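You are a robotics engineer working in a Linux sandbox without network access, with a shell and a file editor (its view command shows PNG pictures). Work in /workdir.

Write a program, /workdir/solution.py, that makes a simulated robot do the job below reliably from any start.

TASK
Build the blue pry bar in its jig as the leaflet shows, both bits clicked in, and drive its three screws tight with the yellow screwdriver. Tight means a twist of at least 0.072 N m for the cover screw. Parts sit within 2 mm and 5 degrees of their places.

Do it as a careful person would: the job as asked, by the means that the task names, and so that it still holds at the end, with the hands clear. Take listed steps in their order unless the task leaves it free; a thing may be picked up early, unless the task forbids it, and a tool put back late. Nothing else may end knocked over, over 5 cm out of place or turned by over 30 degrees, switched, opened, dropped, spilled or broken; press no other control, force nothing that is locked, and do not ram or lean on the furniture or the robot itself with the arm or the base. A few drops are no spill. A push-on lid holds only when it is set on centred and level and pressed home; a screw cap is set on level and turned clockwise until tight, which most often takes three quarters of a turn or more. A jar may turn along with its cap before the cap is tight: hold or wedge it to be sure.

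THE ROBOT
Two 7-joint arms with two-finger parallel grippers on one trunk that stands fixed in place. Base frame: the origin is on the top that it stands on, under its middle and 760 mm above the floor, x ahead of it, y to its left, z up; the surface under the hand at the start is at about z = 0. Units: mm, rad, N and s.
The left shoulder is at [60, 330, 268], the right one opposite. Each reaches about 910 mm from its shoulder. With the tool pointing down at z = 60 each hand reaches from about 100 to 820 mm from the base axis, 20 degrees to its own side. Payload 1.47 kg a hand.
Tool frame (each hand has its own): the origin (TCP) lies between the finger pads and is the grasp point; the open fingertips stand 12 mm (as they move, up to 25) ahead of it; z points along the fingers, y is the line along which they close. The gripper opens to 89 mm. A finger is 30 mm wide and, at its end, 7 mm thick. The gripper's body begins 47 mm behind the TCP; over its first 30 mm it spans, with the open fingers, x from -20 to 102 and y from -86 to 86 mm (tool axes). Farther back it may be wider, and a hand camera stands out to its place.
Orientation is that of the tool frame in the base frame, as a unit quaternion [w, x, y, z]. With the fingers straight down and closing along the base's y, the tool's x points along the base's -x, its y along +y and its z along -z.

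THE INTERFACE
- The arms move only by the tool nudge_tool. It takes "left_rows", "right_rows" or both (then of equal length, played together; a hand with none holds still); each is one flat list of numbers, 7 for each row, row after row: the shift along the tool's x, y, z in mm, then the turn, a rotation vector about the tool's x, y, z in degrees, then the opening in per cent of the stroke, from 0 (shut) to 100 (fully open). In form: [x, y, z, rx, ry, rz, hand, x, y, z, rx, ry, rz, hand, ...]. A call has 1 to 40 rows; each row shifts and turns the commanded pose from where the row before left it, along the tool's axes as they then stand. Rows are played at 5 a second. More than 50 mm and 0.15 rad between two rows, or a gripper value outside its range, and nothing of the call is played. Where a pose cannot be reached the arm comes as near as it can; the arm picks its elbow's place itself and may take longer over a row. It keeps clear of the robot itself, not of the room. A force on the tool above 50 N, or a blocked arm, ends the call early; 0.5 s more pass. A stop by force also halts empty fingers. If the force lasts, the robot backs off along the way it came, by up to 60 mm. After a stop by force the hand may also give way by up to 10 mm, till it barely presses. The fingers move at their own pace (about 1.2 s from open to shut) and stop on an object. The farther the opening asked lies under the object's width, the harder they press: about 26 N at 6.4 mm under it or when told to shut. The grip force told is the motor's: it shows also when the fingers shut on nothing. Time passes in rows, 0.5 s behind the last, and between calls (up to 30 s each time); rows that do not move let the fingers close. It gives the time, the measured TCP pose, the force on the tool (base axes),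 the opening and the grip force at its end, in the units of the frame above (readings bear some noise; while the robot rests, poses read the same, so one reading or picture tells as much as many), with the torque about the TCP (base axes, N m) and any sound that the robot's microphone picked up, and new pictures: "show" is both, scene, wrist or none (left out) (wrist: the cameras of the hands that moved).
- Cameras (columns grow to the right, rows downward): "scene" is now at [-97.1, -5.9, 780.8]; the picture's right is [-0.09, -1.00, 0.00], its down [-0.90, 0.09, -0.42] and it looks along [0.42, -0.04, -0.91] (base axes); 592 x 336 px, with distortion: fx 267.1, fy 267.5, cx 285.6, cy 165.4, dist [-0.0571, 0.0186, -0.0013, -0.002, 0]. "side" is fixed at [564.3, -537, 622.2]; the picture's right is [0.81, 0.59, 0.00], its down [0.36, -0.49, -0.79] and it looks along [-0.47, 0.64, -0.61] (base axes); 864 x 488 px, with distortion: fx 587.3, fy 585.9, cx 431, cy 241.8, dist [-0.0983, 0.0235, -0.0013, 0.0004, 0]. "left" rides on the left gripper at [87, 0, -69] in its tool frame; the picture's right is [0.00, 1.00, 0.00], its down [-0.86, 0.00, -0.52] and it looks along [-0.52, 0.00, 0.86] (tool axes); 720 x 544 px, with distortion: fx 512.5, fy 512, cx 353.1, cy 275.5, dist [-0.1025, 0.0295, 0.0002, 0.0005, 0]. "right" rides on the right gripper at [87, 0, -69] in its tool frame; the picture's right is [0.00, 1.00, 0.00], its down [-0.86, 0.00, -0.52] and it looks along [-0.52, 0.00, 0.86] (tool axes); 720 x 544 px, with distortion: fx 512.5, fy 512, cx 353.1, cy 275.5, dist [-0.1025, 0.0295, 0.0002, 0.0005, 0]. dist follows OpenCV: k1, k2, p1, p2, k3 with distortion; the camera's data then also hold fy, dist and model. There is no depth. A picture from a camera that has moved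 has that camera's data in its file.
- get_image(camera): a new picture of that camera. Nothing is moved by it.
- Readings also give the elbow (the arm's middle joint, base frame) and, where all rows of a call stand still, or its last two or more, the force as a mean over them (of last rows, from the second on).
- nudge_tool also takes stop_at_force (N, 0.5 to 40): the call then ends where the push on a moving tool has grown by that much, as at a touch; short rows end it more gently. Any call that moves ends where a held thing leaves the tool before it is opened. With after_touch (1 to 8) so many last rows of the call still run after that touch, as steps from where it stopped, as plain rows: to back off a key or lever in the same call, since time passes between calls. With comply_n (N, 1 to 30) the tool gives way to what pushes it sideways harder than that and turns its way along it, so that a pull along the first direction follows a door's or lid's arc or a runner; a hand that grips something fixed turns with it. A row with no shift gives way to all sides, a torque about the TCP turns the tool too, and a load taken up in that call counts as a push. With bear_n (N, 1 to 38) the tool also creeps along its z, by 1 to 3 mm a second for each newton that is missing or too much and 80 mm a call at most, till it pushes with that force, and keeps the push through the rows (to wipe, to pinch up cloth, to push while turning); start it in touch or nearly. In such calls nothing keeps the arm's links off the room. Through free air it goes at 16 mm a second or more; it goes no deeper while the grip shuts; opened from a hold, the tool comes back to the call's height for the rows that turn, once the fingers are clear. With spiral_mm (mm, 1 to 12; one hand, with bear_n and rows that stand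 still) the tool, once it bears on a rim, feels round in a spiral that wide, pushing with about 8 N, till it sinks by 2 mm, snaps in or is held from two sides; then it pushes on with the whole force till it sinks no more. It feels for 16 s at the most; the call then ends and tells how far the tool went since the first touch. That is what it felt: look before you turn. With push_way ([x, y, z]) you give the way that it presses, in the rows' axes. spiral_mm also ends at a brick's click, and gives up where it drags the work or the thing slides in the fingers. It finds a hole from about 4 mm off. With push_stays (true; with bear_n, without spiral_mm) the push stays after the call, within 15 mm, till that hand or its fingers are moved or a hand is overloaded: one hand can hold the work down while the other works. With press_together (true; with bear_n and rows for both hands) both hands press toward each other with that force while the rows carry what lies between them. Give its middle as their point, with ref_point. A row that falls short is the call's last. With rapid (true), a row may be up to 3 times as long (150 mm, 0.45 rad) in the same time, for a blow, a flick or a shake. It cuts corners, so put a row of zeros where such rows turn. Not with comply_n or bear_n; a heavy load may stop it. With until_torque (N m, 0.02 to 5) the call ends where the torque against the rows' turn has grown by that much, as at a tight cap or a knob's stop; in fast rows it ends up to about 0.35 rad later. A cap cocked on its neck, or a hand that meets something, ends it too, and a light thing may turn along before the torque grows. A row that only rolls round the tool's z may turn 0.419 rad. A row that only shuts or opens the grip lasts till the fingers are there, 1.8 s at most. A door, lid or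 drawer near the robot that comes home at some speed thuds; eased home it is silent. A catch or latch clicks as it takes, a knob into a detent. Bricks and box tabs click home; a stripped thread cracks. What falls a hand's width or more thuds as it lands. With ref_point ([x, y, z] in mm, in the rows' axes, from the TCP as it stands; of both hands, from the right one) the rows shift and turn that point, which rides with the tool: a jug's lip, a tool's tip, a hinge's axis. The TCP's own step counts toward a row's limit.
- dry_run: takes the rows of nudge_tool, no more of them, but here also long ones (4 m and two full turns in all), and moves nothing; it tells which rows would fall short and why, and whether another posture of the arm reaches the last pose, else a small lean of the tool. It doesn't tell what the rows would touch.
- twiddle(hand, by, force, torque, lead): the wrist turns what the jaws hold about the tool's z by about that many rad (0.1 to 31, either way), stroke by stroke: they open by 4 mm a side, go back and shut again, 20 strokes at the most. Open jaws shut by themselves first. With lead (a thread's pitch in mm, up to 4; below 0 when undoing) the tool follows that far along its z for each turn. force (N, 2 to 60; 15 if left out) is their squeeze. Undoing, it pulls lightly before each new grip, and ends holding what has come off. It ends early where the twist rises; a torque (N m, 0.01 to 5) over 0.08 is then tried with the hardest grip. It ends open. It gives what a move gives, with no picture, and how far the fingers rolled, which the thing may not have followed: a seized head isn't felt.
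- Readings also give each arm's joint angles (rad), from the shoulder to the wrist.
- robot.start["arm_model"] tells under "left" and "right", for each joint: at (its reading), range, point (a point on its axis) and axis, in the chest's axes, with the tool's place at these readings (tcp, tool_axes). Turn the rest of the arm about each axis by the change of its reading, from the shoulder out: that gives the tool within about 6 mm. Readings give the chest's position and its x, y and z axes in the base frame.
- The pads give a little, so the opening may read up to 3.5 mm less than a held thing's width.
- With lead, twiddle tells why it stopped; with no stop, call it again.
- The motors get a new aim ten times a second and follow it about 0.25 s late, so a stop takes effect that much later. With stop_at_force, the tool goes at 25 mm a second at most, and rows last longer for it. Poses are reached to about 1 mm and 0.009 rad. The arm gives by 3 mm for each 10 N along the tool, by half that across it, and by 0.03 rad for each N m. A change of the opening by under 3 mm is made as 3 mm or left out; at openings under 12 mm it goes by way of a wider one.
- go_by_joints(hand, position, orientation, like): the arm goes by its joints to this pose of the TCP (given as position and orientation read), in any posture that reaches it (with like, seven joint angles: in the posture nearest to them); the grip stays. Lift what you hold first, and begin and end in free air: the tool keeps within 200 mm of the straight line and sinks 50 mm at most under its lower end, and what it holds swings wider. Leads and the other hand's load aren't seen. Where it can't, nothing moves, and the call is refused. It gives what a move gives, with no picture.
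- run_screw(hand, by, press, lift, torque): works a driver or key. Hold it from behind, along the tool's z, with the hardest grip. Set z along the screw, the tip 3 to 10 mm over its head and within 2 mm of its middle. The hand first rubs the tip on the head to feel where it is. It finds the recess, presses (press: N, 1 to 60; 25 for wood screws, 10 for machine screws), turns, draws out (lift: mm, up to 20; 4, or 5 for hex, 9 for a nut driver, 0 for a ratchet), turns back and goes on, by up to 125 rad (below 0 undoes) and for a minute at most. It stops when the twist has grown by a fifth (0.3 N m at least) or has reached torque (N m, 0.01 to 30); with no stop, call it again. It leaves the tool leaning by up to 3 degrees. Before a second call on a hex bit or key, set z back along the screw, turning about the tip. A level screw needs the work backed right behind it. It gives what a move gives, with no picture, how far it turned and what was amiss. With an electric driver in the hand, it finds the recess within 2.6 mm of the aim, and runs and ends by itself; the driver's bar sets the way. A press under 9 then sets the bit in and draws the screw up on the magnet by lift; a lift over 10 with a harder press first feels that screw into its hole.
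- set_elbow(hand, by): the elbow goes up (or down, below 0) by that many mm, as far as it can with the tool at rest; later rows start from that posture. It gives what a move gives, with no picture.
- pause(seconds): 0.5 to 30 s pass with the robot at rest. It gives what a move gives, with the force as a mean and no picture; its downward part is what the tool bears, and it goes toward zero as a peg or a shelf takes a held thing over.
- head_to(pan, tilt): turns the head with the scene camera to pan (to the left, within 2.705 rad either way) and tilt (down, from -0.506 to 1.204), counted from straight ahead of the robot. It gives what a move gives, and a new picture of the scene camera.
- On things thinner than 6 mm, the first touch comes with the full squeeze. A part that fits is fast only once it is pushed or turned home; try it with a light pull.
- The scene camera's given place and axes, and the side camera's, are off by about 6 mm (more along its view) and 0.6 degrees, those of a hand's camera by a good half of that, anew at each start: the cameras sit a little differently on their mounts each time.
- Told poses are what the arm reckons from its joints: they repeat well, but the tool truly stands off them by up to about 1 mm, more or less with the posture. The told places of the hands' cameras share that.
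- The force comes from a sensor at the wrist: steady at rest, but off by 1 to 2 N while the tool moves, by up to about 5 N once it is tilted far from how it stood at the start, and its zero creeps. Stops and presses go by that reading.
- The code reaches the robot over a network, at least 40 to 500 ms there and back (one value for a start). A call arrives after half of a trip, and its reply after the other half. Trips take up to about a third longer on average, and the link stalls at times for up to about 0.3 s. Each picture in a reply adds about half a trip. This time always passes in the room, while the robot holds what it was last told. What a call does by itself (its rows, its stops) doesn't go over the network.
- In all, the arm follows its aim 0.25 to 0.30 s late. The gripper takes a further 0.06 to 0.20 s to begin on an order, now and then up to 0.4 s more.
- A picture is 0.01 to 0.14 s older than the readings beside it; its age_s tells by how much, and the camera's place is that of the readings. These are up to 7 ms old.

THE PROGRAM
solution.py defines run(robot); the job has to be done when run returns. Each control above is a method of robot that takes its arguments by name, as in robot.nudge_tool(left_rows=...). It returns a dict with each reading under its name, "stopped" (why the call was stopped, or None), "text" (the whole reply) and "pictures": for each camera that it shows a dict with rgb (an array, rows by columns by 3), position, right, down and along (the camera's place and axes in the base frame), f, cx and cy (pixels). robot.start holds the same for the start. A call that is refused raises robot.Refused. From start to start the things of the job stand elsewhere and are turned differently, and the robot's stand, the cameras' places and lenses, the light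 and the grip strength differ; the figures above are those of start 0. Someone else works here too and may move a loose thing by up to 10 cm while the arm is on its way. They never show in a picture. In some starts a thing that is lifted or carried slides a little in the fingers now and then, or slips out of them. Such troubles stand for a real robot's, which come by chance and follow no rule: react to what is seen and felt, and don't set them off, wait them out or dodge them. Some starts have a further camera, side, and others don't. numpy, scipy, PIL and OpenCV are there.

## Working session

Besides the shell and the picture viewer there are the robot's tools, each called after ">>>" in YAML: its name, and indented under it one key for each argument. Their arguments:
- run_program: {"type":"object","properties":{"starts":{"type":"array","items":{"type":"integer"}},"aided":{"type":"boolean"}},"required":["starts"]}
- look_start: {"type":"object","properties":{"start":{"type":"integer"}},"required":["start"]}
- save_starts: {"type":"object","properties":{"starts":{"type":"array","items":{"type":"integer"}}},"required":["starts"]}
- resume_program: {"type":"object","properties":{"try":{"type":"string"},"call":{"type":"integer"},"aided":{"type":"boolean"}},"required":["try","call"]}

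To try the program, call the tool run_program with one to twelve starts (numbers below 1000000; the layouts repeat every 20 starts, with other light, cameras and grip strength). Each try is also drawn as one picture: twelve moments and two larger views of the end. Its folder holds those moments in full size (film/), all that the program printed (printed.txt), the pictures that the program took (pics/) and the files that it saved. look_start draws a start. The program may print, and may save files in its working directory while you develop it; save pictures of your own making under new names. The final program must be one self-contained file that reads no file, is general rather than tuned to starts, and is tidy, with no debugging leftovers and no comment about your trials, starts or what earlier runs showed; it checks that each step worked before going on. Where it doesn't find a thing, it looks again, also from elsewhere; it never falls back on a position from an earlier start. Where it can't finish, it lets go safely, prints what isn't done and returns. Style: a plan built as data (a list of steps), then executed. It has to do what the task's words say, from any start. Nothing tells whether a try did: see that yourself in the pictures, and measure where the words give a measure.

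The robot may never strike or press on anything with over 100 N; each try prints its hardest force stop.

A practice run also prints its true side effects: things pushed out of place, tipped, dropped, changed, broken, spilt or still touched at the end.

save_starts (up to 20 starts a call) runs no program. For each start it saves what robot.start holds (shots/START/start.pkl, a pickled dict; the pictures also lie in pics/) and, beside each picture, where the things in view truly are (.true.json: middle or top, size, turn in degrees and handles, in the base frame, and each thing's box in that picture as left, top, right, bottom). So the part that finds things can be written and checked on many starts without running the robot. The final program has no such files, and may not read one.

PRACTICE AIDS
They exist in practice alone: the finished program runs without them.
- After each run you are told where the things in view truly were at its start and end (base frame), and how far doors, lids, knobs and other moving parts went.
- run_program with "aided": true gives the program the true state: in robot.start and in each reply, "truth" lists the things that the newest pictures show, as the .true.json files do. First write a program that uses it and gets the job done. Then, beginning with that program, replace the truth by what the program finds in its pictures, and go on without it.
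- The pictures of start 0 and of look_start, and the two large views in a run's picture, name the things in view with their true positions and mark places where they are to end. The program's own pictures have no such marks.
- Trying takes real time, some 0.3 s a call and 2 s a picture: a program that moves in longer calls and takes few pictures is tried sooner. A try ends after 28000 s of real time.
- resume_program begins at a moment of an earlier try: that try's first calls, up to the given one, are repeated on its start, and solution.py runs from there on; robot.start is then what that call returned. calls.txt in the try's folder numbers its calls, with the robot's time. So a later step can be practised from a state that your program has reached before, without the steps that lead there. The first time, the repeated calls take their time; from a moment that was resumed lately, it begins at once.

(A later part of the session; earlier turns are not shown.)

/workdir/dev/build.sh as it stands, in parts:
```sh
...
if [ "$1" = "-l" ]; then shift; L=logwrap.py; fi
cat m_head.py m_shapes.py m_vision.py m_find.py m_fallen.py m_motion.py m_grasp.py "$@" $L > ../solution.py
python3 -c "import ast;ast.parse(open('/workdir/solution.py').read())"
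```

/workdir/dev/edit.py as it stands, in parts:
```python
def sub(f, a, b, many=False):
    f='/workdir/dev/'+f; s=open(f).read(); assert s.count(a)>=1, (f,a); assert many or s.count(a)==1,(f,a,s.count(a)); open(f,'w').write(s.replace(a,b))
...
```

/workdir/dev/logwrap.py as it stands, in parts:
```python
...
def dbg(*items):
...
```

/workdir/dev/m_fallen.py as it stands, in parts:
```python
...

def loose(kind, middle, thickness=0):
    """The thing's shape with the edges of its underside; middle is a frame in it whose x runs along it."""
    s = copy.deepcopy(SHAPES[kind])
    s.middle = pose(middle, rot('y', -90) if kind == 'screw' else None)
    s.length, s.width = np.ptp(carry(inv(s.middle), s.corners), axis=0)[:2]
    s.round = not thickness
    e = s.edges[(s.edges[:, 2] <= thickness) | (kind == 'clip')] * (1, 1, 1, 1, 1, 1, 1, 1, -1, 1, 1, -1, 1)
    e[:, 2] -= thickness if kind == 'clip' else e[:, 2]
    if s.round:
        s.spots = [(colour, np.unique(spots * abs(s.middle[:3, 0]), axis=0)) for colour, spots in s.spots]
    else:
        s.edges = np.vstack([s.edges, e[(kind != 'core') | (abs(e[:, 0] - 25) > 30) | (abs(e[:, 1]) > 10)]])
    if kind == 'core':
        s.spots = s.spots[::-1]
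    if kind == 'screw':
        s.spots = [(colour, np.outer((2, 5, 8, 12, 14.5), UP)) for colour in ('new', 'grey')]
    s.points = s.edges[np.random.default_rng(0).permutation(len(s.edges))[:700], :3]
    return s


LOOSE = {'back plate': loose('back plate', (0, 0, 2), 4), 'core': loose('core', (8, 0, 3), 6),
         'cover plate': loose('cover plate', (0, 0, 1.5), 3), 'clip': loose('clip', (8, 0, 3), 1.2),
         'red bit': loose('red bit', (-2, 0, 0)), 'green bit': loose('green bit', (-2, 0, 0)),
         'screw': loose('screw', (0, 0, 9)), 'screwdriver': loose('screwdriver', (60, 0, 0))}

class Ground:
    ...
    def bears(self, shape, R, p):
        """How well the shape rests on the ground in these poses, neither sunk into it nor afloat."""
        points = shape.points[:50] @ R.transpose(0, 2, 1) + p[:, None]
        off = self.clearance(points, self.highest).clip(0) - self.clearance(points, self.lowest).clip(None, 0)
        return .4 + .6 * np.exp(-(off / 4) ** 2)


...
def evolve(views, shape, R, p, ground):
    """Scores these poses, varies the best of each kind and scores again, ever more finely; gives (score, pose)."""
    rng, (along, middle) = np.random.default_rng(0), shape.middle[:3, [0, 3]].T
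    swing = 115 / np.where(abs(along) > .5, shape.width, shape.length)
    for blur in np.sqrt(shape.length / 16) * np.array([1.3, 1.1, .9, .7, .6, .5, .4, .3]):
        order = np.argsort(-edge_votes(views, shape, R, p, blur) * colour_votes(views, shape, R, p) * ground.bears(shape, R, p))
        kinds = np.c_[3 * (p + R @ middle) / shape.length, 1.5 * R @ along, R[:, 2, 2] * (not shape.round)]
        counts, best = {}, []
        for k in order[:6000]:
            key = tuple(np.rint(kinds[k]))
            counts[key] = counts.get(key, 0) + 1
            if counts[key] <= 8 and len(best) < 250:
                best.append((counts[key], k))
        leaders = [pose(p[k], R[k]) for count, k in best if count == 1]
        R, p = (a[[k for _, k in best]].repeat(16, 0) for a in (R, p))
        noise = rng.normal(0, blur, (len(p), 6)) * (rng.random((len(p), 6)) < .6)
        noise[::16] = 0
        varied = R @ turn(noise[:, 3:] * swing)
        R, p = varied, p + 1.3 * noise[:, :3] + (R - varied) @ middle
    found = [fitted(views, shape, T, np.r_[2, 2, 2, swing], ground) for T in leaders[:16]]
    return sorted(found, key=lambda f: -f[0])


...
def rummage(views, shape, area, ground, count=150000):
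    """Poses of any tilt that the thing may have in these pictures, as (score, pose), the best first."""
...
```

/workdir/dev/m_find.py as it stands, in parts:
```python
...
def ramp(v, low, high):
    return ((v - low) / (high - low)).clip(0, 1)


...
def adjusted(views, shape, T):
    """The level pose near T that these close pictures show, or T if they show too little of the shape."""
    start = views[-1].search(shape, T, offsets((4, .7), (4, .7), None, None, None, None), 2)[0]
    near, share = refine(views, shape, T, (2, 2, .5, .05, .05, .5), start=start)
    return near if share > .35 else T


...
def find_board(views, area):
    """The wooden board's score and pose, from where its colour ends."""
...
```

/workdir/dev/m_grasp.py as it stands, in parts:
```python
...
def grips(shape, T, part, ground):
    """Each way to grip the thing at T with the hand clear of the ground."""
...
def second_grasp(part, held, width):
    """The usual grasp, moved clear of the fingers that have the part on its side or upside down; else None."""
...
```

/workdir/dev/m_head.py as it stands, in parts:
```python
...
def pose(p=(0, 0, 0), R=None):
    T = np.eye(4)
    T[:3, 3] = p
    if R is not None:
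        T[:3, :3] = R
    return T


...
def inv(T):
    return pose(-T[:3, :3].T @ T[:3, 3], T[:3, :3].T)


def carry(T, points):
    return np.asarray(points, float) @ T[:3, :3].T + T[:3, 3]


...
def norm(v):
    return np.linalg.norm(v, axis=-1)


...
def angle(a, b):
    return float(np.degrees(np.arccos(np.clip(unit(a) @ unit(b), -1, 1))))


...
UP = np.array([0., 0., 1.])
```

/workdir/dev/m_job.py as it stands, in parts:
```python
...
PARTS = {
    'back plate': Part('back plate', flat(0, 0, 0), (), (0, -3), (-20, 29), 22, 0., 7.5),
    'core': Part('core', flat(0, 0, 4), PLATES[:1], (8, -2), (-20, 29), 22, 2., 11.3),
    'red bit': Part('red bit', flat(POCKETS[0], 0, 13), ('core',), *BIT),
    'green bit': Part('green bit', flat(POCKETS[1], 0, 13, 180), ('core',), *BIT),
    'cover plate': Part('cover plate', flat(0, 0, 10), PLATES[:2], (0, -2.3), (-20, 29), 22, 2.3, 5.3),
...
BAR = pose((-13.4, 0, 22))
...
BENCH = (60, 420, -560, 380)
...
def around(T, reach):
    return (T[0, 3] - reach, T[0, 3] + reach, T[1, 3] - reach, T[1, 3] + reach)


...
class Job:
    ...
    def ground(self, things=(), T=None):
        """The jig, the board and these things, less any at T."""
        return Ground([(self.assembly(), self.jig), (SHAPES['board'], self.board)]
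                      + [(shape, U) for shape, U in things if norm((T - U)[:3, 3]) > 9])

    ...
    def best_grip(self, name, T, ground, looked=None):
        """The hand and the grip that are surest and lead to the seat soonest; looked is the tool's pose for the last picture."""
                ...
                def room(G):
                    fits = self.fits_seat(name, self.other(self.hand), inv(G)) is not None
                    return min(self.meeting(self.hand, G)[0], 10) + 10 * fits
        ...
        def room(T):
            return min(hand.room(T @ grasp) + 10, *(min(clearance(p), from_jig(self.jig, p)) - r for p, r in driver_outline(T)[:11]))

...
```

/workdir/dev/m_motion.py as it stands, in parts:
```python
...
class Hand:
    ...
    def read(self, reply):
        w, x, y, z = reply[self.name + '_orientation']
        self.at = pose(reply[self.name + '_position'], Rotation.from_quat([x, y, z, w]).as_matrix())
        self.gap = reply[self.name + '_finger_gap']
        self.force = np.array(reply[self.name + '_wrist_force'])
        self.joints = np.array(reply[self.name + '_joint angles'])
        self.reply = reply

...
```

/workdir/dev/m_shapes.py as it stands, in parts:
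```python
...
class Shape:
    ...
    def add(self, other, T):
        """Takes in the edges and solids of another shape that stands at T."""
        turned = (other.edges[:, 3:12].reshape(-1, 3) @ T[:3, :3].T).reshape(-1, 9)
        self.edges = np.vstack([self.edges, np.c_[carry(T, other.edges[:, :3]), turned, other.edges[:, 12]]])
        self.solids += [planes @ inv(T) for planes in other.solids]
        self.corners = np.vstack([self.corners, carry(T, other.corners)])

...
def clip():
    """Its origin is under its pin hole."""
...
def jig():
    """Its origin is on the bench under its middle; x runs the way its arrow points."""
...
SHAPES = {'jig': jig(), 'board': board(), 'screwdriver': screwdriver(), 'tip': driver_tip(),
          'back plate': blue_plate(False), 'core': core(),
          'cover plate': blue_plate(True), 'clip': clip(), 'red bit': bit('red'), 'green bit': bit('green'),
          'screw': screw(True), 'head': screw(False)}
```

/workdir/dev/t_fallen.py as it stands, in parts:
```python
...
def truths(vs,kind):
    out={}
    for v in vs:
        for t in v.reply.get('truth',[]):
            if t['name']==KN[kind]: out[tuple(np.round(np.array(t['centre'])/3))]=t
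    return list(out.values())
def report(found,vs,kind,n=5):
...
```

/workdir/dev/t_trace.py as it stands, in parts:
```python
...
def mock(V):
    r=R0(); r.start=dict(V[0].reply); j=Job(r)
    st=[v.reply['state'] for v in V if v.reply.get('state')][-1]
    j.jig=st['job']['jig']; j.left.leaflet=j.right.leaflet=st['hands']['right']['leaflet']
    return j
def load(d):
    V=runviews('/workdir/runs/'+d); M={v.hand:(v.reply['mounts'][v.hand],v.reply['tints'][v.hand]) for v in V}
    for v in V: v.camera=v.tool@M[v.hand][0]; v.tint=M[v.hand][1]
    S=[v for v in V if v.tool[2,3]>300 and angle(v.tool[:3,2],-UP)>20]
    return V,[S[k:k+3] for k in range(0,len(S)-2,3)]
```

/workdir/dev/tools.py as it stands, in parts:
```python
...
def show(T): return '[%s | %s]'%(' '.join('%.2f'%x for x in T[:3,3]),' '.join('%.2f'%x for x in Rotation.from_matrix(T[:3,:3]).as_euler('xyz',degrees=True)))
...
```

```bash
cd /workdir; cat dev/t_close.py dev/t_trace.py dev/t_fallen.py dev/logwrap.py dev/resume.sh dev/short.sh; cat dev/tools.py; ls runs | tail -30; df -h /workdir | tail -1; ps aux | grep python | head
```

```text
exec(open('/workdir/dev/t_trace.py').read())
def dbg(*a): print('   ',*[show(x) if isinstance(x,np.ndarray) and x.shape==(4,4) else '%.2f'%x if isinstance(x,float) else x for x in a])
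d=sys.argv[1]; ims=[]
V,S=load(d); j=mock(V); j.hand=j.right
j.seat=lambda n: j.jig@BAR@PARTS[n].seat
lines=open('/workdir/runs/'+d+'/dbg.txt').read().split('\n'); done=set()
for l in lines:
    if 'DROP' not in l: continue
    n=int(l.split()[0][1:]); name=l[l.index('DROP')+5:l.index(' [')]
    if n in done: continue
    done.add(n)
    vs=[v for v in V if n<=v.n<=n+2][1:]
    if len(vs)<2 or vs[1].tool[2,3]>200: continue
    kind=PARTS[name].kind; shape=LOOSE[kind]
    j.board=find_board(min(S,key=lambda s:abs(s[0].n-n)+50*(s[0].hand!=vs[0].hand)),BENCH)[1]
    tr=min(truths(vs,kind),key=lambda t:norm(t['centre'][:2]-vs[1].tool[:2,3]))
    t=time.time(); j.board=adjusted(vs,SHAPES['board'],j.board); g=j.ground()
    found=rummage(vs,shape,around(pose(tr['centre']),shape.length/2+12),g); t1=time.time()
    print(name,n,'%.1fs'%(t1-t)); report(found,vs,kind,1)
    ims.append(np.hstack([crop_at(v,tr["centre"],(45,35) if shape.length<30 else (90,70),4 if shape.length<30 else 2,[(shape,found[0][1])]) for v in vs])); tile(ims,2,"/tmp/%s.png"%d)
    T=found[0][1]; j.hand=getattr(j,vs[0].hand); hand,grip=j.best_grip(name,T,g)
    if grip: print('      held',show(inv(grip.tool)@grip.thing),'second',(lambda G:G is not None and show(G))(second_grasp(PARTS[name],inv(grip.tool)@grip.thing,grip.width)),'%.1fs'%(time.time()-t1))
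exec(open('/workdir/dev/t_fallen.py').read())
class R0: pass
def mock(V):
    r=R0(); r.start=dict(V[0].reply); j=Job(r)
    st=[v.reply['state'] for v in V if v.reply.get('state')][-1]
    j.jig=st['job']['jig']; j.left.leaflet=j.right.leaflet=st['hands']['right']['leaflet']
    return j
def load(d):
    V=runviews('/workdir/runs/'+d); M={v.hand:(v.reply['mounts'][v.hand],v.reply['tints'][v.hand]) for v in V}
    for v in V: v.camera=v.tool@M[v.hand][0]; v.tint=M[v.hand][1]
    S=[v for v in V if v.tool[2,3]>300 and angle(v.tool[:3,2],-UP)>20]
    return V,[S[k:k+3] for k in range(0,len(S)-2,3)]
exec(open('/workdir/dev/tools.py').read())
KN={v[0]:k for k,v in TN.items()}
def truths(vs,kind):
    out={}
    for v in vs:
        for t in v.reply.get('truth',[]):
            if t['name']==KN[kind]: out[tuple(np.round(np.array(t['centre'])/3))]=t
    return list(out.values())
def report(found,vs,kind,n=5):
    S=SHAPES[kind]; mid=(S.corners.min(0)+S.corners.max(0))/2; ts=truths(vs,kind); kept=[]
    for s,T in found:
        c=carry(T,mid)
        if all(norm(c-k)>6 for k in kept):
            kept.append(c); t=min(ts,key=lambda t:norm(c-t['centre']))
            print('   %.3f'%s,c.round(),'tilt %.0f'%angle(T[:3,2],UP),'yaw %.0f'%bearing(T[:3,2 if kind=='screw' else 0]),'| d=%.1f'%norm(c-t['centre']),'tilt',t['tilt'],t['yaw'])
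            if len(kept)==n: break


# ---- dev logging
import pickle as _pk, base64 as _b64, time as _time
RESUME = None
SKIP = ()
class _Log:
    def __init__(s, robot):
        s._r = robot; s.start = robot.start; s.Refused = robot.Refused; s.n = 0; s.f = open('replies.txt', 'w')
    def __getattr__(s, name):
        fn = getattr(s._r, name)
        def call(**kw):
            s.n += 1
            brief = {k: (v if 'rows' not in k else '%d rows, last %s' % (len(v) // 7, np.round(v[-7:], 1).tolist())) for k, v in kw.items()}
            s.f.write('#%d %s %s\n' % (s.n, name, brief))
            try:
                r = fn(**kw)
            except s.Refused as e:
                s.f.write('REFUSED %s\n' % e); s.f.flush(); raise
            s.f.write(r['text'] + '\n'); s.f.flush()
            for l in r['text'].split('\n'):
                if 'heard' in l: dbg('HEARD', l)
            if r.get('pictures'):
                d = dict(r); d['pictures'] = {c: dict(p, rgb=cv2.imencode('.png', p['rgb'])[1]) for c, p in r['pictures'].items()}
                d['mounts'] = {h.name: h.mount for h in _HANDS}; d['tints'] = {h.name: h.tint for h in _HANDS}
                d['state'] = _state(_JOB[0]) if _JOB else None
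                _pk.dump(d, open('v%03d.pkl' % s.n, 'wb'))
            if 'truth' in r: s.truth = r['truth'] or s.truth
            return r
        return call
_HANDS = []; _JOB = []
_DBG = open('dbg.txt', 'w')
def dbg(*items):
    def text(v):
        if isinstance(v, np.ndarray) and v.shape == (4, 4):
            return '[%s|%s]' % (' '.join('%.1f' % x for x in v[:3, 3]), ' '.join('%.1f' % x for x in Rotation.from_matrix(v[:3, :3]).as_euler('xyz', degrees=True)))
        if isinstance(v, np.ndarray): return str(v.round(1).tolist())
        return '%.2f' % v if isinstance(v, float) else str(v)
    print('#%d' % LOG.n, *map(text, items), file=_DBG, flush=True)


def _state(job):
    d = {k: v for k, v in vars(job).items() if k not in ('left', 'right', 'robot', 'hand', 'surveyed', 'tried', 'earlier')}
    return dict(job=d, hand=job.hand and job.hand.name,
                hands={h.name: {k: v for k, v in vars(h).items() if k not in ('robot', 'reply')} for h in (job.left, job.right)})
_init0 = Hand.__init__
def _init(self, *a):
    _init0(self, *a); _HANDS.append(self)
Hand.__init__ = _init
_carry0 = carry_out
_STEP = [0]
def carry_out(job, *step):
    k = _STEP[0]; _STEP[0] += 1
    _JOB[:] = [job]
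    if RESUME:
        st = _pk.loads(_b64.b64decode(RESUME))
        if k < st['step']: return None
        if k == st['step']:
            vars(job).update(st['job']); LOG.n = st['call']
            for h in (job.left, job.right): vars(h).update(st['hands'][h.name])
            job.hand = st['hand'] and getattr(job, st['hand'])
    if k in SKIP: return None
    _pk.dump(dict(_state(job), step=k, call=LOG.n), open('state%02d.pkl' % k, 'wb'))
    dbg('== step', k, step[1:] or step[0].__name__, 'cpu %.0f' % _time.process_time())
    return _carry0(job, *step)
_run0 = run
def run(robot):
    r = _Log(robot); r.truth = robot.start.get('truth')
    globals()['LOG'] = r
    try:
        _run0(r)
    except Exception as e:
        import traceback
        dbg(traceback.format_exc()); print('CRASH', repr(e)[:200])
#!/bin/bash
# usage: resume.sh RUNDIR STEP [skip steps, comma separated] [extra file] -> builds solution.py that resumes there; prints the call number
/workdir/dev/build.sh -l m_job.py $4
python3 - "$1" "$2" "$3" <<'P'
import sys,pickle,base64
f='/workdir/runs/%s/state%02d.pkl'%(sys.argv[1],int(sys.argv[2])); b=open(f,'rb').read()
s=open('/workdir/solution.py').read().replace('RESUME = None','RESUME = %r'%base64.b64encode(b).decode()).replace('SKIP = ()','SKIP = [%s]'%sys.argv[3])
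open('/workdir/solution.py','w').write(s); print('call',pickle.loads(b)['call'])
P
#!/bin/bash
# usage: short.sh RUN [from-pattern]
sed -e 's/stopped in row \([0-9]*\) ([a-z]* hand): the force on the tool changed by as much as was asked; the commanded pose now lies on the row.s line, as far along as the tool got/STOP\1/' -e 's/-0\.0\b/0/g' -e 's/\b0\.0\b/0/g' /workdir/runs/$1/dbg.txt | sed -n "/${2:-.}/,\$p" | cut -c1-${3:-170}
import pickle,glob,os,sys,json,time
D='/workdir/dev/'
for m in ['m_head','m_shapes','m_vision','m_find','m_fallen','m_motion','m_grasp','m_job']:
    if os.path.exists(D+m+'.py'): exec(compile(open(D+m+'.py').read(),D+m+'.py','exec'))
MOUNT0=pose((87,0,-69),rot('y',-31.17)@rot('z',90))
def told(p):
    U,_,Vt=np.linalg.svd(np.array([p['right'],p['down'],p['along']]).T); return pose(p['position'],U@Vt)
def oldview(f,cam=None,gap=88.9):
    r=pickle.load(open(f,'rb')); p=list(r['pictures'].values())[0]
    v=View(p,told(p)@inv(MOUNT0),gap,MOUNT0,np.zeros(2))
    if cam is not None: v.camera=cam
    return v
def overlay(v,items,scale=2,crop=None,gamma=1):
    im=cv2.resize((255*(v.rgb/255.)**gamma).astype(np.uint8),None,fx=scale,fy=scale,interpolation=cv2.INTER_CUBIC); allu=[]
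    for k,(S,T) in enumerate(items):
        P,Tn=v.edges(S,T,[o for j,o in enumerate(items) if j!=k])
        if not len(P): continue
        uv,n=v.normals(T,P,Tn); a,st=v.seek(uv,n,2)
        for u,ok in zip(uv,(abs(a)<1)&(st>7)):
            cv2.circle(im,tuple(int(x) for x in np.round(((u+.5)*scale-.5)*16)),18,(0,255,0) if ok else (255,0,255),-1,cv2.LINE_AA,4)
        allu.append(uv)
    if crop is not None and allu:
        u=np.vstack(allu)*scale; c=(u.min(0)+u.max(0))/2; w,h=crop
        x0=int(np.clip(c[0]-w/2,0,max(0,im.shape[1]-w))); y0=int(np.clip(c[1]-h/2,0,max(0,im.shape[0]-h))); im=im[y0:y0+h,x0:x0+w]
    return im
def tile(ims,cols,f='/tmp/a.png'):
    h=max(i.shape[0] for i in ims); w=max(i.shape[1] for i in ims); m=np.zeros((h*((len(ims)+cols-1)//cols),w*cols,3),np.uint8)
    for k,i in enumerate(ims): m[k//cols*h:k//cols*h+i.shape[0],k%cols*w:k%cols*w+i.shape[1]]=i
    cv2.imwrite(f,m[:,:,::-1])
def label(im,t):
    im=np.ascontiguousarray(im); cv2.putText(im,t,(4,14),0,.5,(255,255,255),1,cv2.LINE_AA); return im
def show(T): return '[%s | %s]'%(' '.join('%.2f'%x for x in T[:3,3]),' '.join('%.2f'%x for x in Rotation.from_matrix(T[:3,:3]).as_euler('xyz',degrees=True)))
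def runviews(d):
    out=[]
    for f in sorted(glob.glob(d+'/v*.pkl')):
        r=pickle.load(open(f,'rb'))
        for c,p in r['pictures'].items():
            if c not in('left','right'): continue
            p=dict(p,rgb=cv2.imdecode(p['rgb'],1))
            w,x,y,z=r[c+'_orientation']; T=pose(r[c+'_position'],Rotation.from_quat([x,y,z,w]).as_matrix())
            v=View(p,T,r[c+'_finger_gap'],r['mounts'][c],r.get('tints',{}).get(c,np.zeros(2))); v.hand=c; v.n=int(f[-7:-4]); v.told=told(p); v.reply=r; out.append(v)
    return out
def small(im,s): return cv2.resize(im,None,fx=s,fy=s,interpolation=cv2.INTER_AREA)
RUNS=sorted(glob.glob('/workdir/runs/007_*'))+sorted(glob.glob('/workdir/runs/008_*'))
TN={'pry bar jig':('jig',0,0),'pry bar back plate':('back plate',0,0),'pry bar core':('core',13.5,0),'pry bar cover plate':('cover plate',0,0),'pocket clip':('clip',8.4,0),'red banded bit':('red bit',0,3.2),'green banded bit':('green bit',0,3.2),'cover screw':('screw',0,0)}
def truthposes(truth):
    out={}
    for t in truth:
        if t['name'] in TN:
            n,dx,dz=TN[t['name']]
            T=flat(*t['centre'][:2],t['foot_top_z'][0]+dz,t['yaw']+180*(n=='green bit'))@pose((-dx,0,0))
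            if n=='screw': out.setdefault('screws',[]).append(T)
            else: out[n]=T
        elif t['name']=='cross screwdriver' and t['size'][0]>195:
            out['screwdriver']=flat(*t['centre'][:2],15.5,t['yaw'])@pose((-102,0,0))
    return out
def runtruth(d):
    tr=json.load(open(d+'/truth.json')); out=truthposes(tr)
    for f in sorted(glob.glob(d+'/v*.pkl')):
        o=truthposes(pickle.load(open(f,'rb')).get('truth') or [])
        for k,v in o.items():
            if k not in out or (k=='screws' and len(v)>len(out[k])): out[k]=v
    return out
def calviews(d):
    M=pickle.load(open('/workdir/dev/mounts.pkl','rb')); V=runviews(d)
    for v in V: v.camera=v.tool@M[d,v.hand]; v.tint=tint_of([u for u in V if u.hand==v.hand][:2])
    return V
def scatter(sets,xr,yr,size=(700,600),grid=.5):
    im=np.full((size[1],size[0],3),255,np.uint8); f=lambda x,y:(int((x-xr[0])/(xr[1]-xr[0])*size[0]),int((yr[1]-y)/(yr[1]-yr[0])*size[1]))
    for x in np.arange(np.ceil(xr[0]/grid)*grid,xr[1],grid): cv2.line(im,f(x,yr[0]),f(x,yr[1]),(220,220,220)); cv2.putText(im,'%.1f'%x,f(x,yr[0]+.02),0,.4,(0,0,0))
    for y in np.arange(np.ceil(yr[0]/grid)*grid,yr[1],grid): cv2.line(im,f(xr[0],y),f(xr[1],y),(220,220,220)); cv2.putText(im,'%.1f'%y,f(xr[0],y),0,.4,(0,0,0))
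    cols=[(255,0,0),(0,160,0),(0,0,255),(255,160,0),(160,0,200),(0,190,190),(120,70,0),(255,0,200),(0,0,0),(150,150,150),(140,220,0)]
    for k,(n,(x,y)) in enumerate(sets.items()):
        for a,b in zip(x,y): cv2.circle(im,f(a,b),1,cols[k%11],-1)
        cv2.putText(im,n,(40,16+15*k),0,.5,cols[k%11])
    return im

def overviews(V): return [v for v in V if v.tool[2,3]>300 and angle(v.tool[:3,2],-UP)>20][:4]
def dbg(*a): pass
def crop_at(v,p,half=(110,80),scale=3,items=(),gamma=1):
    im=overlay(v,list(items),scale,None,gamma); u=(v.project(np.array(p,float))+.5)*scale
    return label(cv2.getRectSubPix(im,(half[0]*2*scale,half[1]*2*scale),(float(u[0]),float(u[1]))),'#%d'%v.n)
def byn(d): return {v.n:v for v in runviews('/workdir/runs/'+d)}
017_start13
018_start0
019_start4
020_start13
021_start13
022_start13
023_start13
024_start13
025_start40
025_start42
025_start44
025_start53
026_start42
027_start41
027_start62
027_start64
027_start73
028_start61
028_start82
028_start84
028_start93
029_start101
029_start104
029_start110
029_start113
030_start1
030_start3
030_start5
030_start6
031_start13
/dev/vda        252G  4.1G   78G   5% /
agent     9096  0.0  0.0   4320  2676 ?        S    14:37   0:00 grep python
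```

```bash
cd /workdir; cat dev/x_drop.py; cat dev/edit.py
```

```text
def x_drop(job, name, k):
    rng = np.random.default_rng(int(job.robot.start['pictures']['left']['rgb'].sum()) + k)
    part = PARTS[name]
    T, grasp = job.locate(name)
    job.missed += [(part.kind, T)] * 5
    hand = job.hand
    job.pick_up(name, T, T @ grasp, part.width, 10)
    goal = raised(job.seat(name) @ inv(hand.held), 30)
    poses = []
    for G in job.travel(goal, CARRY)[:2]:
        poses += hand.path(poses[-1] if poses else hand.aim, G, 30)
    n = min(len(poses) - 1, int(rng.integers(2, 6)))
    poses = poses[:n + 3]
    rows = np.array(hand.rows(hand.aim, poses)[hand.name + '_rows']).reshape(-1, 7)
    rows[n:, 6] = 100 * (part.width + 8) / STROKE
    hand.read(job.robot.nudge_tool(**{hand.name + '_rows': [float(v) for v in rows.ravel()]}))
    hand.reset(); hand.load = None; hand.opening = STROKE
    at = poses[n][:3, 3]
    R = pointing_down(heading(hand.aim[:3, :3]))
    hand.look(*job.travel(pose((*at[:2], 170), R) @ pose((50, 0, 0))))
    tn = {v[0]: a for a, v in TN.items()}[part.kind]
    for t in hand.reply['truth']:
        if t['name'] == tn:
            dbg('DROP', name, at, t['centre'], 'yaw', t['yaw'], 'tilt', t['tilt'], t['foot_top_z'], t['size'])
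    ts = [t for t in hand.reply['truth'] if t['name'] == tn and norm(np.array(t['centre'][:2]) - at[:2]) < 150]
    if ts:
        t = max(ts, key=lambda t: t['tilt'] - norm(np.array(t['centre'][:2]) - at[:2]) / 100)
        over = max((pose((*t['centre'][:2], TRAVEL), pointing_down(t['yaw'] + a)) @ pose((10 if part.width > 20 else -30, 0, 0)) for a in (0, 180)), key=hand.room)
        try:
            hand.look(*job.travel(job.beside(over, 40)))
            hand.opening = part.width + 20
            hand.look(at_height(over @ pose((-10 if part.width > 20 else 30, 0, 0)), t['foot_top_z'][1] + 55))
        except Trouble:
            pass


def x_survey(job, name):
    job.use(getattr(job, name)); job.survey()


TN={'pry bar back plate':('back plate',0,0),'pry bar core':('core',13.5,0),'pry bar cover plate':('cover plate',0,0),'pocket clip':('clip',8.4,0),'red banded bit':('red bit',0,3.2),'green banded bit':('green bit',0,3.2),'cover screw':('screw',0,0)}
Job.make_room = lambda *a: None
Job.seat = lambda self, name: self.jig @ BAR @ PARTS[name].seat
PLAN[3:] = [('drop', x_drop, n, k) for k, n in enumerate(['front screw', 'middle screw', 'rear screw', 'green bit', 'red bit', 'clip'])] + \
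    [('s', x_survey, 'right')] + [('drop', x_drop, n, k) for k, n in enumerate(['back plate', 'core', 'cover plate'], 7)] + [('s', x_survey, 'right'), ('s', x_survey, 'left')]
TIDYING[:] = []
TRIES = 2
_co = carry_out
def carry_out(job, *step):
    _co(job, *step)
def sub(f, a, b, many=False):
    f='/workdir/dev/'+f; s=open(f).read(); assert s.count(a)>=1, (f,a); assert many or s.count(a)==1,(f,a,s.count(a)); open(f,'w').write(s.replace(a,b))
def between(f, a, b, new):
    f='/workdir/dev/'+f; s=open(f).read(); i=s.index(a); j=s.index(b,i+1) if b else len(s); open(f,'w').write(s[:i]+new+s[j:])
```

```bash
cd /workdir; cat > /tmp/h.py <<'E'
import faulthandler,sys
faulthandler.dump_traceback_later(100,exit=True)
sys.argv=['x','030_start3']
exec(open('/workdir/dev/t_close.py').read())
E
OMP_NUM_THREADS=1 timeout 120 python3 -u /tmp/h.py 2>&1 | tail -40 | cut -c1-200
```

```text
front screw 31 4.1s
   0.453 [206. -25.   9.] tilt 158 yaw -161 | d=1.3 tilt 180 28.0
      grip 367 left 19.75 [214.71 -21.82 37.98 | -180.00 15.00 -160.67] 4.80 12 2.57 False
      held [11.58 -0.00 19.66 | 0.00 -37.05 180.00] second [0.00 0.00 34.09 | 180.00 0.00 0.00] 1.8s
middle screw 41 3.9s
   0.409 [206. -25.   9.] tilt 158 yaw -157 | d=1.6 tilt 180 28.0
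      grip 386 left 19.75 [214.62 -21.03 38.39 | -180.00 15.00 -156.71] 4.79 12 2.56 False
      held [11.63 0.00 19.64 | 0.00 -36.60 180.00] second [0.00 0.00 34.09 | 180.00 0.00 0.00] 1.8s
rear screw 51 4.0s
   0.468 [207.  56.   8.] tilt 180 yaw 3 | d=0.8 tilt 180 96.0
      grip 4118 left 25.50 [207.49 56.37 34.21 | 180.00 0.00 33.13] 4.81 12 5.13 False
      held [-0.06 -0.01 18.06 | 0.20 -0.35 180.00] second [0.00 0.00 34.09 | 180.00 0.00 0.00] 4.5s
green bit 61 5.8s
   0.417 [207.  80.  12.] tilt 120 yaw -54 | d=1.2 tilt 60 126.0
      grip 407 left 10.75 [216.98 86.78 33.33 | 180.00 0.00 35.96] 24.96 12 2.81 False
      held [-12.00 -0.03 21.20 | -90.00 1.17 90.00] second False 1.2s
red bit 77 5.4s
   0.395 [192. 128.  11.] tilt 3 yaw -55 | d=0.7 tilt 180 -55.0
      grip 164 right 9.74 [196.53 121.48 34.12 | 180.00 -20.00 125.09] 5.90 12 1.99 False
      held [-0.91 0.00 24.49 | 0.00 17.39 180.00] second False 1.2s
clip 87 9.3s
   0.337 [200. 204.  19.] tilt 5 yaw -97 | d=0.6 tilt 0 -96.0
      grip 938 right 25.02 [200.53 202.13 41.88 | -179.00 -4.48 83.37] 11.80 12 3.50 True
      held [8.12 -0.00 25.92 | 180.00 0.00 180.00] second False 1.2s
back plate 102 9.7s
   0.476 [226.  80.  18.] tilt 8 yaw -83 | d=2.6 tilt 8 -83.0
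      grip 647 right 24.56 [225.79 76.14 33.63 | -178.53 7.62 -82.70] 22.00 12 3.50 True
      held [1.63 -0.00 23.13 | 180.00 0.00 0.00] second False 0.9s
core 112 9.8s
   0.468 [263.  98.  17.] tilt 9 yaw -92 | d=0.2 tilt 9 -92.0
      grip 728 right 24.47 [262.47 98.60 37.61 | 178.58 -8.61 88.14] 22.00 12 6.50 True
      held [9.74 0.00 23.13 | 180.00 0.00 180.00] second False 1.0s
cover plate 122 12.5s
   0.452 [278.  56.  15.] tilt 23 yaw -94 | d=1.1 tilt 21 -94.0
      grip 364 right 18.97 [285.55 41.94 32.99 | 157.17 5.37 -93.99] 22.00 6 3.30 True
      held [-11.80 0.00 22.83 | 180.00 0.00 0.00] second False 0.6s
```

```bash
cd /workdir; python3 - <<'E'
exec(open('dev/edit.py').read())
sub('m_fallen.py','''def loose(kind, middle, thickness=0):
    """The thing's shape with the edges of its underside; middle is a frame in it whose x runs along it."""
''','''def loose(kind, middle, thickness=0, tilts=()):
    """The thing's shape with the edges of its underside.

    middle is a frame in it whose x runs along it; tilts are that axis's angles to the vertical on level ground.
    """
''')
sub('m_fallen.py','s.round = not thickness','s.round, s.tilts = not thickness, tilts')
sub('m_fallen.py','''loose('red bit', (-2, 0, 0)), 'green bit': loose('green bit', (-2, 0, 0)),
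         'screw': loose('screw', (0, 0, 9)),''','''loose('red bit', (-2, 0, 0), 0, (0, 90)), 'green bit': loose('green bit', (-2, 0, 0), 0, (0, 90)),
         'screw': loose('screw', (0, 0, 9), 0, (0, 79.5, 180)),''')
sub('m_fallen.py','''neither sunk into it nor afloat."""''','''neither sunk into it, afloat nor about to topple."""''')
sub('m_fallen.py','''        return .4 + .6 * np.exp(-(off / 4) ** 2)
''','''        tilt = np.degrees(np.arccos((R[:, 2] @ shape.middle[:3, 0]).clip(-1, 1)))
        steady = np.exp(-(abs(tilt[:, None] - shape.tilts).min(1) / 8) ** 2) if shape.tilts else 1
        cells = tuple(self.cells(points))
        propped = .4 + .3 * ramp((self.highest[cells] - self.lowest[cells]).max(1), 1, 4)
        return (.4 + .6 * np.exp(-(off / 4) ** 2)) * (propped + (1 - propped) * steady)
''')
sub('m_fallen.py','np.r_[2, 2, 2, swing]','np.r_[2, 2, 2, swing.clip(0, 2)]')
E
for r in 030_start5 030_start3; do (OMP_NUM_THREADS=1 timeout 200 python3 -u dev/t_close.py $r > /tmp/$r.txt 2>&1 &) ; done; sleep 110; cat /tmp/030_start5.txt /tmp/030_start3.txt | cut -c1-150
```

```text
front screw 31 4.2s
   0.312 [ 228. -104.   18.] tilt 77 yaw -101 | d=1.3 tilt 78 26.0
      grip 209 left 10.00 [227.85 -103.47 40.18 | -180.00 0.00 -101.33] 8.90 6 2.68 False
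      held [-6.78 0.00 23.94 | -180.00 -77.17 -0.00] second False 0.9s
middle screw 42 4.1s
   0.343 [204. -40.  12.] tilt 76 yaw -143 | d=0.8 tilt 78 -56.0
      grip 657 left 13.50 [202.98 -40.69 32.84 | -180.00 0.00 -142.55] 8.90 12 4.44 False
      held [-8.74 0.00 22.46 | 180.00 -76.10 0.00] second False 1.1s
rear screw 52 4.2s
   0.341 [203. -49.  12.] tilt 77 yaw 45 | d=1.2 tilt 78 -83.0
      grip 303 left 18.09 [191.02 -60.72 32.72 | 180.00 0.00 45.25] 4.80 12 1.53 False
      held [9.22 0.00 22.31 | -180.00 -77.29 -0.00] second [7.00 0.00 34.09 | 180.00 0.00 0.00] 0.9s
green bit 62 5.9s
   0.412 [182. -72.   4.] tilt 116 yaw 112 | d=0.7 tilt 120 -67.0
      grip 191 right 7.39 [186.01 -81.38 26.90 | 180.00 -20.00 111.78] 7.33 12 1.13 False
      held [1.87 0.00 25.56 | 180.00 -20.91 0.00] second False 1.1s
red bit 72 5.3s
   0.307 [221. -77.  14.] tilt 147 yaw -106 | d=7.6 tilt 31 -106.0
      grip 539 left 11.77 [223.11 -69.64 36.94 | 180.00 15.00 73.79] 6.56 12 2.64 False
      held [-0.94 0.00 24.38 | 0.00 -14.16 180.00] second False 1.3s
front screw 31 4.1s
   0.405 [205. -25.   9.] tilt 179 yaw -137 | d=0.8 tilt 180 28.0
      grip 2637 left 22.75 [202.39 -14.39 34.86 | 180.00 0.00 -76.68] 4.90 12 4.13 False
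      held [10.90 -0.07 18.09 | 1.07 -0.62 -180.00] second [0.00 0.00 34.09 | 180.00 0.00 0.00] 3.7s
middle screw 41 4.0s
   0.360 [205. -25.   8.] tilt 179 yaw -92 | d=0.6 tilt 180 28.0
      grip 2577 left 23.25 [204.93 -16.20 34.45 | -180.00 0.00 -92.03] 4.77 12 5.12 False
      held [8.86 0.00 18.08 | 0.00 -0.89 -180.00] second [0.00 0.00 34.09 | 180.00 0.00 0.00] 3.7s
rear screw 51 4.3s
   0.456 [208.  56.   9.] tilt 180 yaw -123 | d=1.4 tilt 180 96.0
      grip 4283 left 25.50 [207.54 55.96 34.82 | -180.00 0.00 -123.28] 4.77 12 5.14 False
      held [-0.04 0.00 18.06 | 0.00 -0.24 -180.00] second [0.00 0.00 34.09 | 180.00 0.00 0.00] 4.4s
green bit 61 5.7s
   0.417 [207.  80.  12.] tilt 118 yaw -54 | d=1.0 tilt 60 126.0
      grip 391 left 10.75 [216.94 86.82 33.18 | 180.00 0.00 35.72] 24.92 12 2.69 False
      held [-12.00 -0.04 21.26 | -90.00 0.43 90.00] second False 1.1s
red bit 77 8.5s
   0.384 [192. 128.  11.] tilt 2 yaw -55 | d=0.7 tilt 180 -55.0
      grip 156 right 8.49 [200.88 115.35 31.84 | 180.00 -20.00 125.18] 5.91 12 2.18 False
      held [7.13 0.00 24.79 | -0.00 20.37 180.00] second False 1.0s
clip 87 8.4s
   0.359 [201. 204.  19.] tilt 7 yaw -97 | d=0.7 tilt 0 -96.0
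      grip 1079 right 24.80 [202.39 202.20 42.33 | -174.95 -4.50 83.49] 11.80 12 3.50 True
      held [8.12 0.00 25.92 | 180.00 0.00 180.00] second False 1.2s
back plate 102 9.2s
   0.480 [226.  80.  19.] tilt 8 yaw -83 | d=2.6 tilt 8 -83.0
      grip 643 right 24.51 [225.28 76.01 34.25 | -177.14 7.67 -82.71] 22.00 12 3.00 True
      held [1.63 0.00 23.63 | 180.00 0.00 0.00] second False 0.8s
core 112 9.2s
   0.477 [263.  98.  17.] tilt 9 yaw -92 | d=0.2 tilt 9 -92.0
      grip 441 right 24.41 [261.66 98.67 37.55 | -176.29 8.58 -91.87] 22.00 12 6.50 True
      held [-9.74 0.00 23.13 | 180.00 0.00 0.00] second False 0.6s
cover plate 122 11.4s
   0.407 [278.  56.  14.] tilt 26 yaw -94 | d=1.1 tilt 21 -94.0
      grip 396 right 18.16 [286.50 41.81 32.89 | 154.99 5.15 -94.00] 22.00 6 2.30 True
      held [-11.80 -0.00 23.33 | 180.00 0.00 0.00] second False 0.6s
```

```bash
cd /workdir; cat > dev/t_grip.py <<'E'
exec(open('/workdir/dev/t_trace.py').read())
# cache close-up fits of the deliberate drops for quick grip tests
out=[]
for d in sys.argv[1:]:
    V,S=load(d); j=mock(V); j.hand=j.right
    lines=open('/workdir/runs/'+d+'/dbg.txt').read().split('\n'); done=set()
    for l in lines:
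        if 'DROP' not in l: continue
        n=int(l.split()[0][1:]); name=l[l.index('DROP')+5:l.index(' [')]
        if n in done: continue
        done.add(n)
        vs=[v for v in V if n<=v.n<=n+2][1:]
        if len(vs)<2 or vs[1].tool[2,3]>200: continue
        kind=PARTS[name].kind; shape=LOOSE[kind]
        j.board=find_board(min(S,key=lambda s:abs(s[0].n-n)+50*(s[0].hand!=vs[0].hand)),BENCH)[1]
        tr=min(truths(vs,kind),key=lambda t:norm(t['centre'][:2]-vs[1].tool[:2,3]))
        j.board=adjusted(vs,SHAPES['board'],j.board); g=j.ground()
        found=rummage(vs,shape,around(pose(tr['centre']),shape.length/2+12),g)
        print(d,name,n,end=''); report(found,vs,kind,1)
        out.append(dict(run=d,n=n,name=name,T=found[0][1],board=j.board,jig=j.jig,leaflet=j.right.leaflet,truth=tr,start=V[0].reply))
pickle.dump(out,open('/tmp/fits_%s.pkl'%sys.argv[1],'wb'))
E
(OMP_NUM_THREADS=1 timeout 400 python3 -u dev/t_grip.py 030_start1 030_start3 > /tmp/g1.txt 2>&1 &); OMP_NUM_THREADS=1 timeout 400 python3 -u dev/t_grip.py 030_start6 030_start5 > /tmp/g2.txt 2>&1; sleep 20; cat /tmp/g1.txt /tmp/g2.txt
```

```text
030_start1 front screw 31   0.308 [214. -95.  19.] tilt 81 yaw 74 | d=1.4 tilt 78 20.0
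030_start1 middle screw 42   0.325 [214. -95.  20.] tilt 76 yaw 75 | d=2.2 tilt 78 20.0
030_start1 rear screw 60   0.405 [205. -68.  15.] tilt 1 yaw 40 | d=1.3 tilt 0 -82.0
030_start1 green bit 70   0.361 [202.  21.  10.] tilt 61 yaw 63 | d=1.8 tilt 0 -117.0
030_start6 front screw 30   0.337 [241. -98.   7.] tilt 78 yaw 141 | d=1.0 tilt 36 -27.0
030_start6 middle screw 40   0.332 [240. -98.   7.] tilt 39 yaw 136 | d=1.8 tilt 36 -27.0
030_start6 rear screw 62   0.468 [ 224. -124.    8.] tilt 0 yaw 103 | d=1.1 tilt 0 -127.0
030_start6 green bit 72   0.395 [224. -63.  12.] tilt 60 yaw 63 | d=1.0 tilt 0 -116.0
030_start6 red bit 82   0.344 [213.  -9.  15.] tilt 67 yaw -88 | d=1.6 tilt 64 -87.0
030_start6 clip 92   0.490 [241. -56.  11.] tilt 5 yaw -56 | d=1.3 tilt 0 -56.0
030_start6 back plate 117   0.357 [248. -35.  14.] tilt 170 yaw -90 | d=12.2 tilt 5 -90.0
030_start6 core 127   0.566 [287. -20.  19.] tilt 7 yaw -89 | d=1.0 tilt 8 -89.0
030_start6 cover plate 137   0.333 [310. -44.  18.] tilt 8 yaw -89 | d=1.1 tilt 9 -89.0
030_start5 front screw 31   0.312 [ 228. -104.   18.] tilt 77 yaw -101 | d=1.3 tilt 78 26.0
030_start5 middle screw 42   0.343 [204. -40.  12.] tilt 76 yaw -143 | d=0.8 tilt 78 -56.0
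030_start5 rear screw 52   0.341 [203. -49.  12.] tilt 77 yaw 45 | d=1.2 tilt 78 -83.0
030_start5 green bit 62   0.412 [182. -72.   4.] tilt 116 yaw 112 | d=0.7 tilt 120 -67.0
030_start5 red bit 72   0.307 [221. -77.  14.] tilt 147 yaw -106 | d=7.6 tilt 31 -106.0
030_start5 clip 82   0.382 [206. -16.  21.] tilt 27 yaw -92 | d=0.6 tilt 25 -92.0
030_start5 back plate 107   0.511 [238. -22.  24.] tilt 1 yaw -87 | d=2.8 tilt 1 -87.0
030_start5 core 117   0.271 [261. -75.  13.] tilt 171 yaw -94 | d=0.5 tilt 6 -94.0
030_start5 cover plate 127   0.572 [308.   4.  15.] tilt 30 yaw -87 | d=0.7 tilt 30 -87.0
```

```bash
cd /workdir; cat > dev/t_grip2.py <<'E'
exec(open('/workdir/dev/tools.py').read())
class R0: pass
F=pickle.load(open('/tmp/fits_030_start1.pkl','rb'))+pickle.load(open('/tmp/fits_030_start6.pkl','rb'))
for f in F:
    if len(sys.argv)>1 and sys.argv[1] not in f['name']: continue
    r=R0(); r.start=f['start']; j=Job(r); j.jig,j.board=f['jig'],f['board']; j.left.leaflet=j.right.leaflet=f['leaflet']; j.hand=j.right
    j.seat=lambda n: j.jig@BAR@PARTS[n].seat
    name=f['name']; part=PARTS[name]; shape=LOOSE[part.kind]; T=f['T']; g=j.ground()
    G=list(grips(shape,T,part,g))
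    us=[x for x in G if x.usual]; sec=[x for x in G if second_grasp(part,inv(x.tool)@x.thing,x.width) is not None]
    hand,grip=j.best_grip(name,T,g)
    print(f['run'][4:],f['n'],name,'on board',carry(inv(j.board),T[:3,3]).round(),'tilt %.0f'%angle(T[:3,2],UP),'all',len(G),'usual',len(us),'second',len(sec),
          'room',[round(max([h.room(x.tool) for x in us+sec],default=-99)) for h in (j.left,j.right)])
    if grip: print('      ',hand.name,'lean %.0f'%angle(grip.tool[:3,2],-UP),'w %.1f m %d bite %.1f'%grip[2:5],'usual' if grip.usual else 'second' if second_grasp(part,inv(grip.tool)@grip.thing,grip.width) is not None else 'ASIDE',show(inv(grip.tool)@grip.thing))
E
OMP_NUM_THREADS=1 timeout 400 python3 -u dev/t_grip2.py
```

```text
Traceback (most recent call last):
  File "/workdir/dev/t_grip2.py", line 3, in <module>
    F=pickle.load(open('/tmp/fits_030_start1.pkl','rb'))+pickle.load(open('/tmp/fits_030_start6.pkl','rb'))
                  ~~~~^^^^^^^^^^^^^^^^^^^^^^^^^^^^^^^^^
FileNotFoundError: [Errno 2] No such file or directory: '/tmp/fits_030_start1.pkl'
```

```bash
cd /workdir; cat /tmp/g1.txt; ps aux | grep t_grip | head -3; ls /tmp/fits*; uptime
```

```text
030_start1 front screw 31   0.308 [214. -95.  19.] tilt 81 yaw 74 | d=1.4 tilt 78 20.0
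030_start1 middle screw 42   0.325 [214. -95.  20.] tilt 76 yaw 75 | d=2.2 tilt 78 20.0
030_start1 rear screw 60   0.405 [205. -68.  15.] tilt 1 yaw 40 | d=1.3 tilt 0 -82.0
030_start1 green bit 70   0.361 [202.  21.  10.] tilt 61 yaw 63 | d=1.8 tilt 0 -117.0
agent     9221  0.0  0.0   4320  2640 ?        S    14:45   0:00 grep t_grip
/tmp/fits_030_start6.pkl
 14:45:27 up  7:05,  0 users,  load average: 0.51, 0.84, 0.77
```

```bash
cd /workdir; free -m; OMP_NUM_THREADS=1 /usr/bin/env time -v timeout 400 python3 -u dev/t_grip.py 030_start1 030_start3 2>&1 | egrep "030_|Maximum res|Elapsed|Error|Kill|signal"
```

```text
               total        used        free      shared  buff/cache   available
Mem:            3987         310        3595          13         303        3676
Swap:              0           0           0
```

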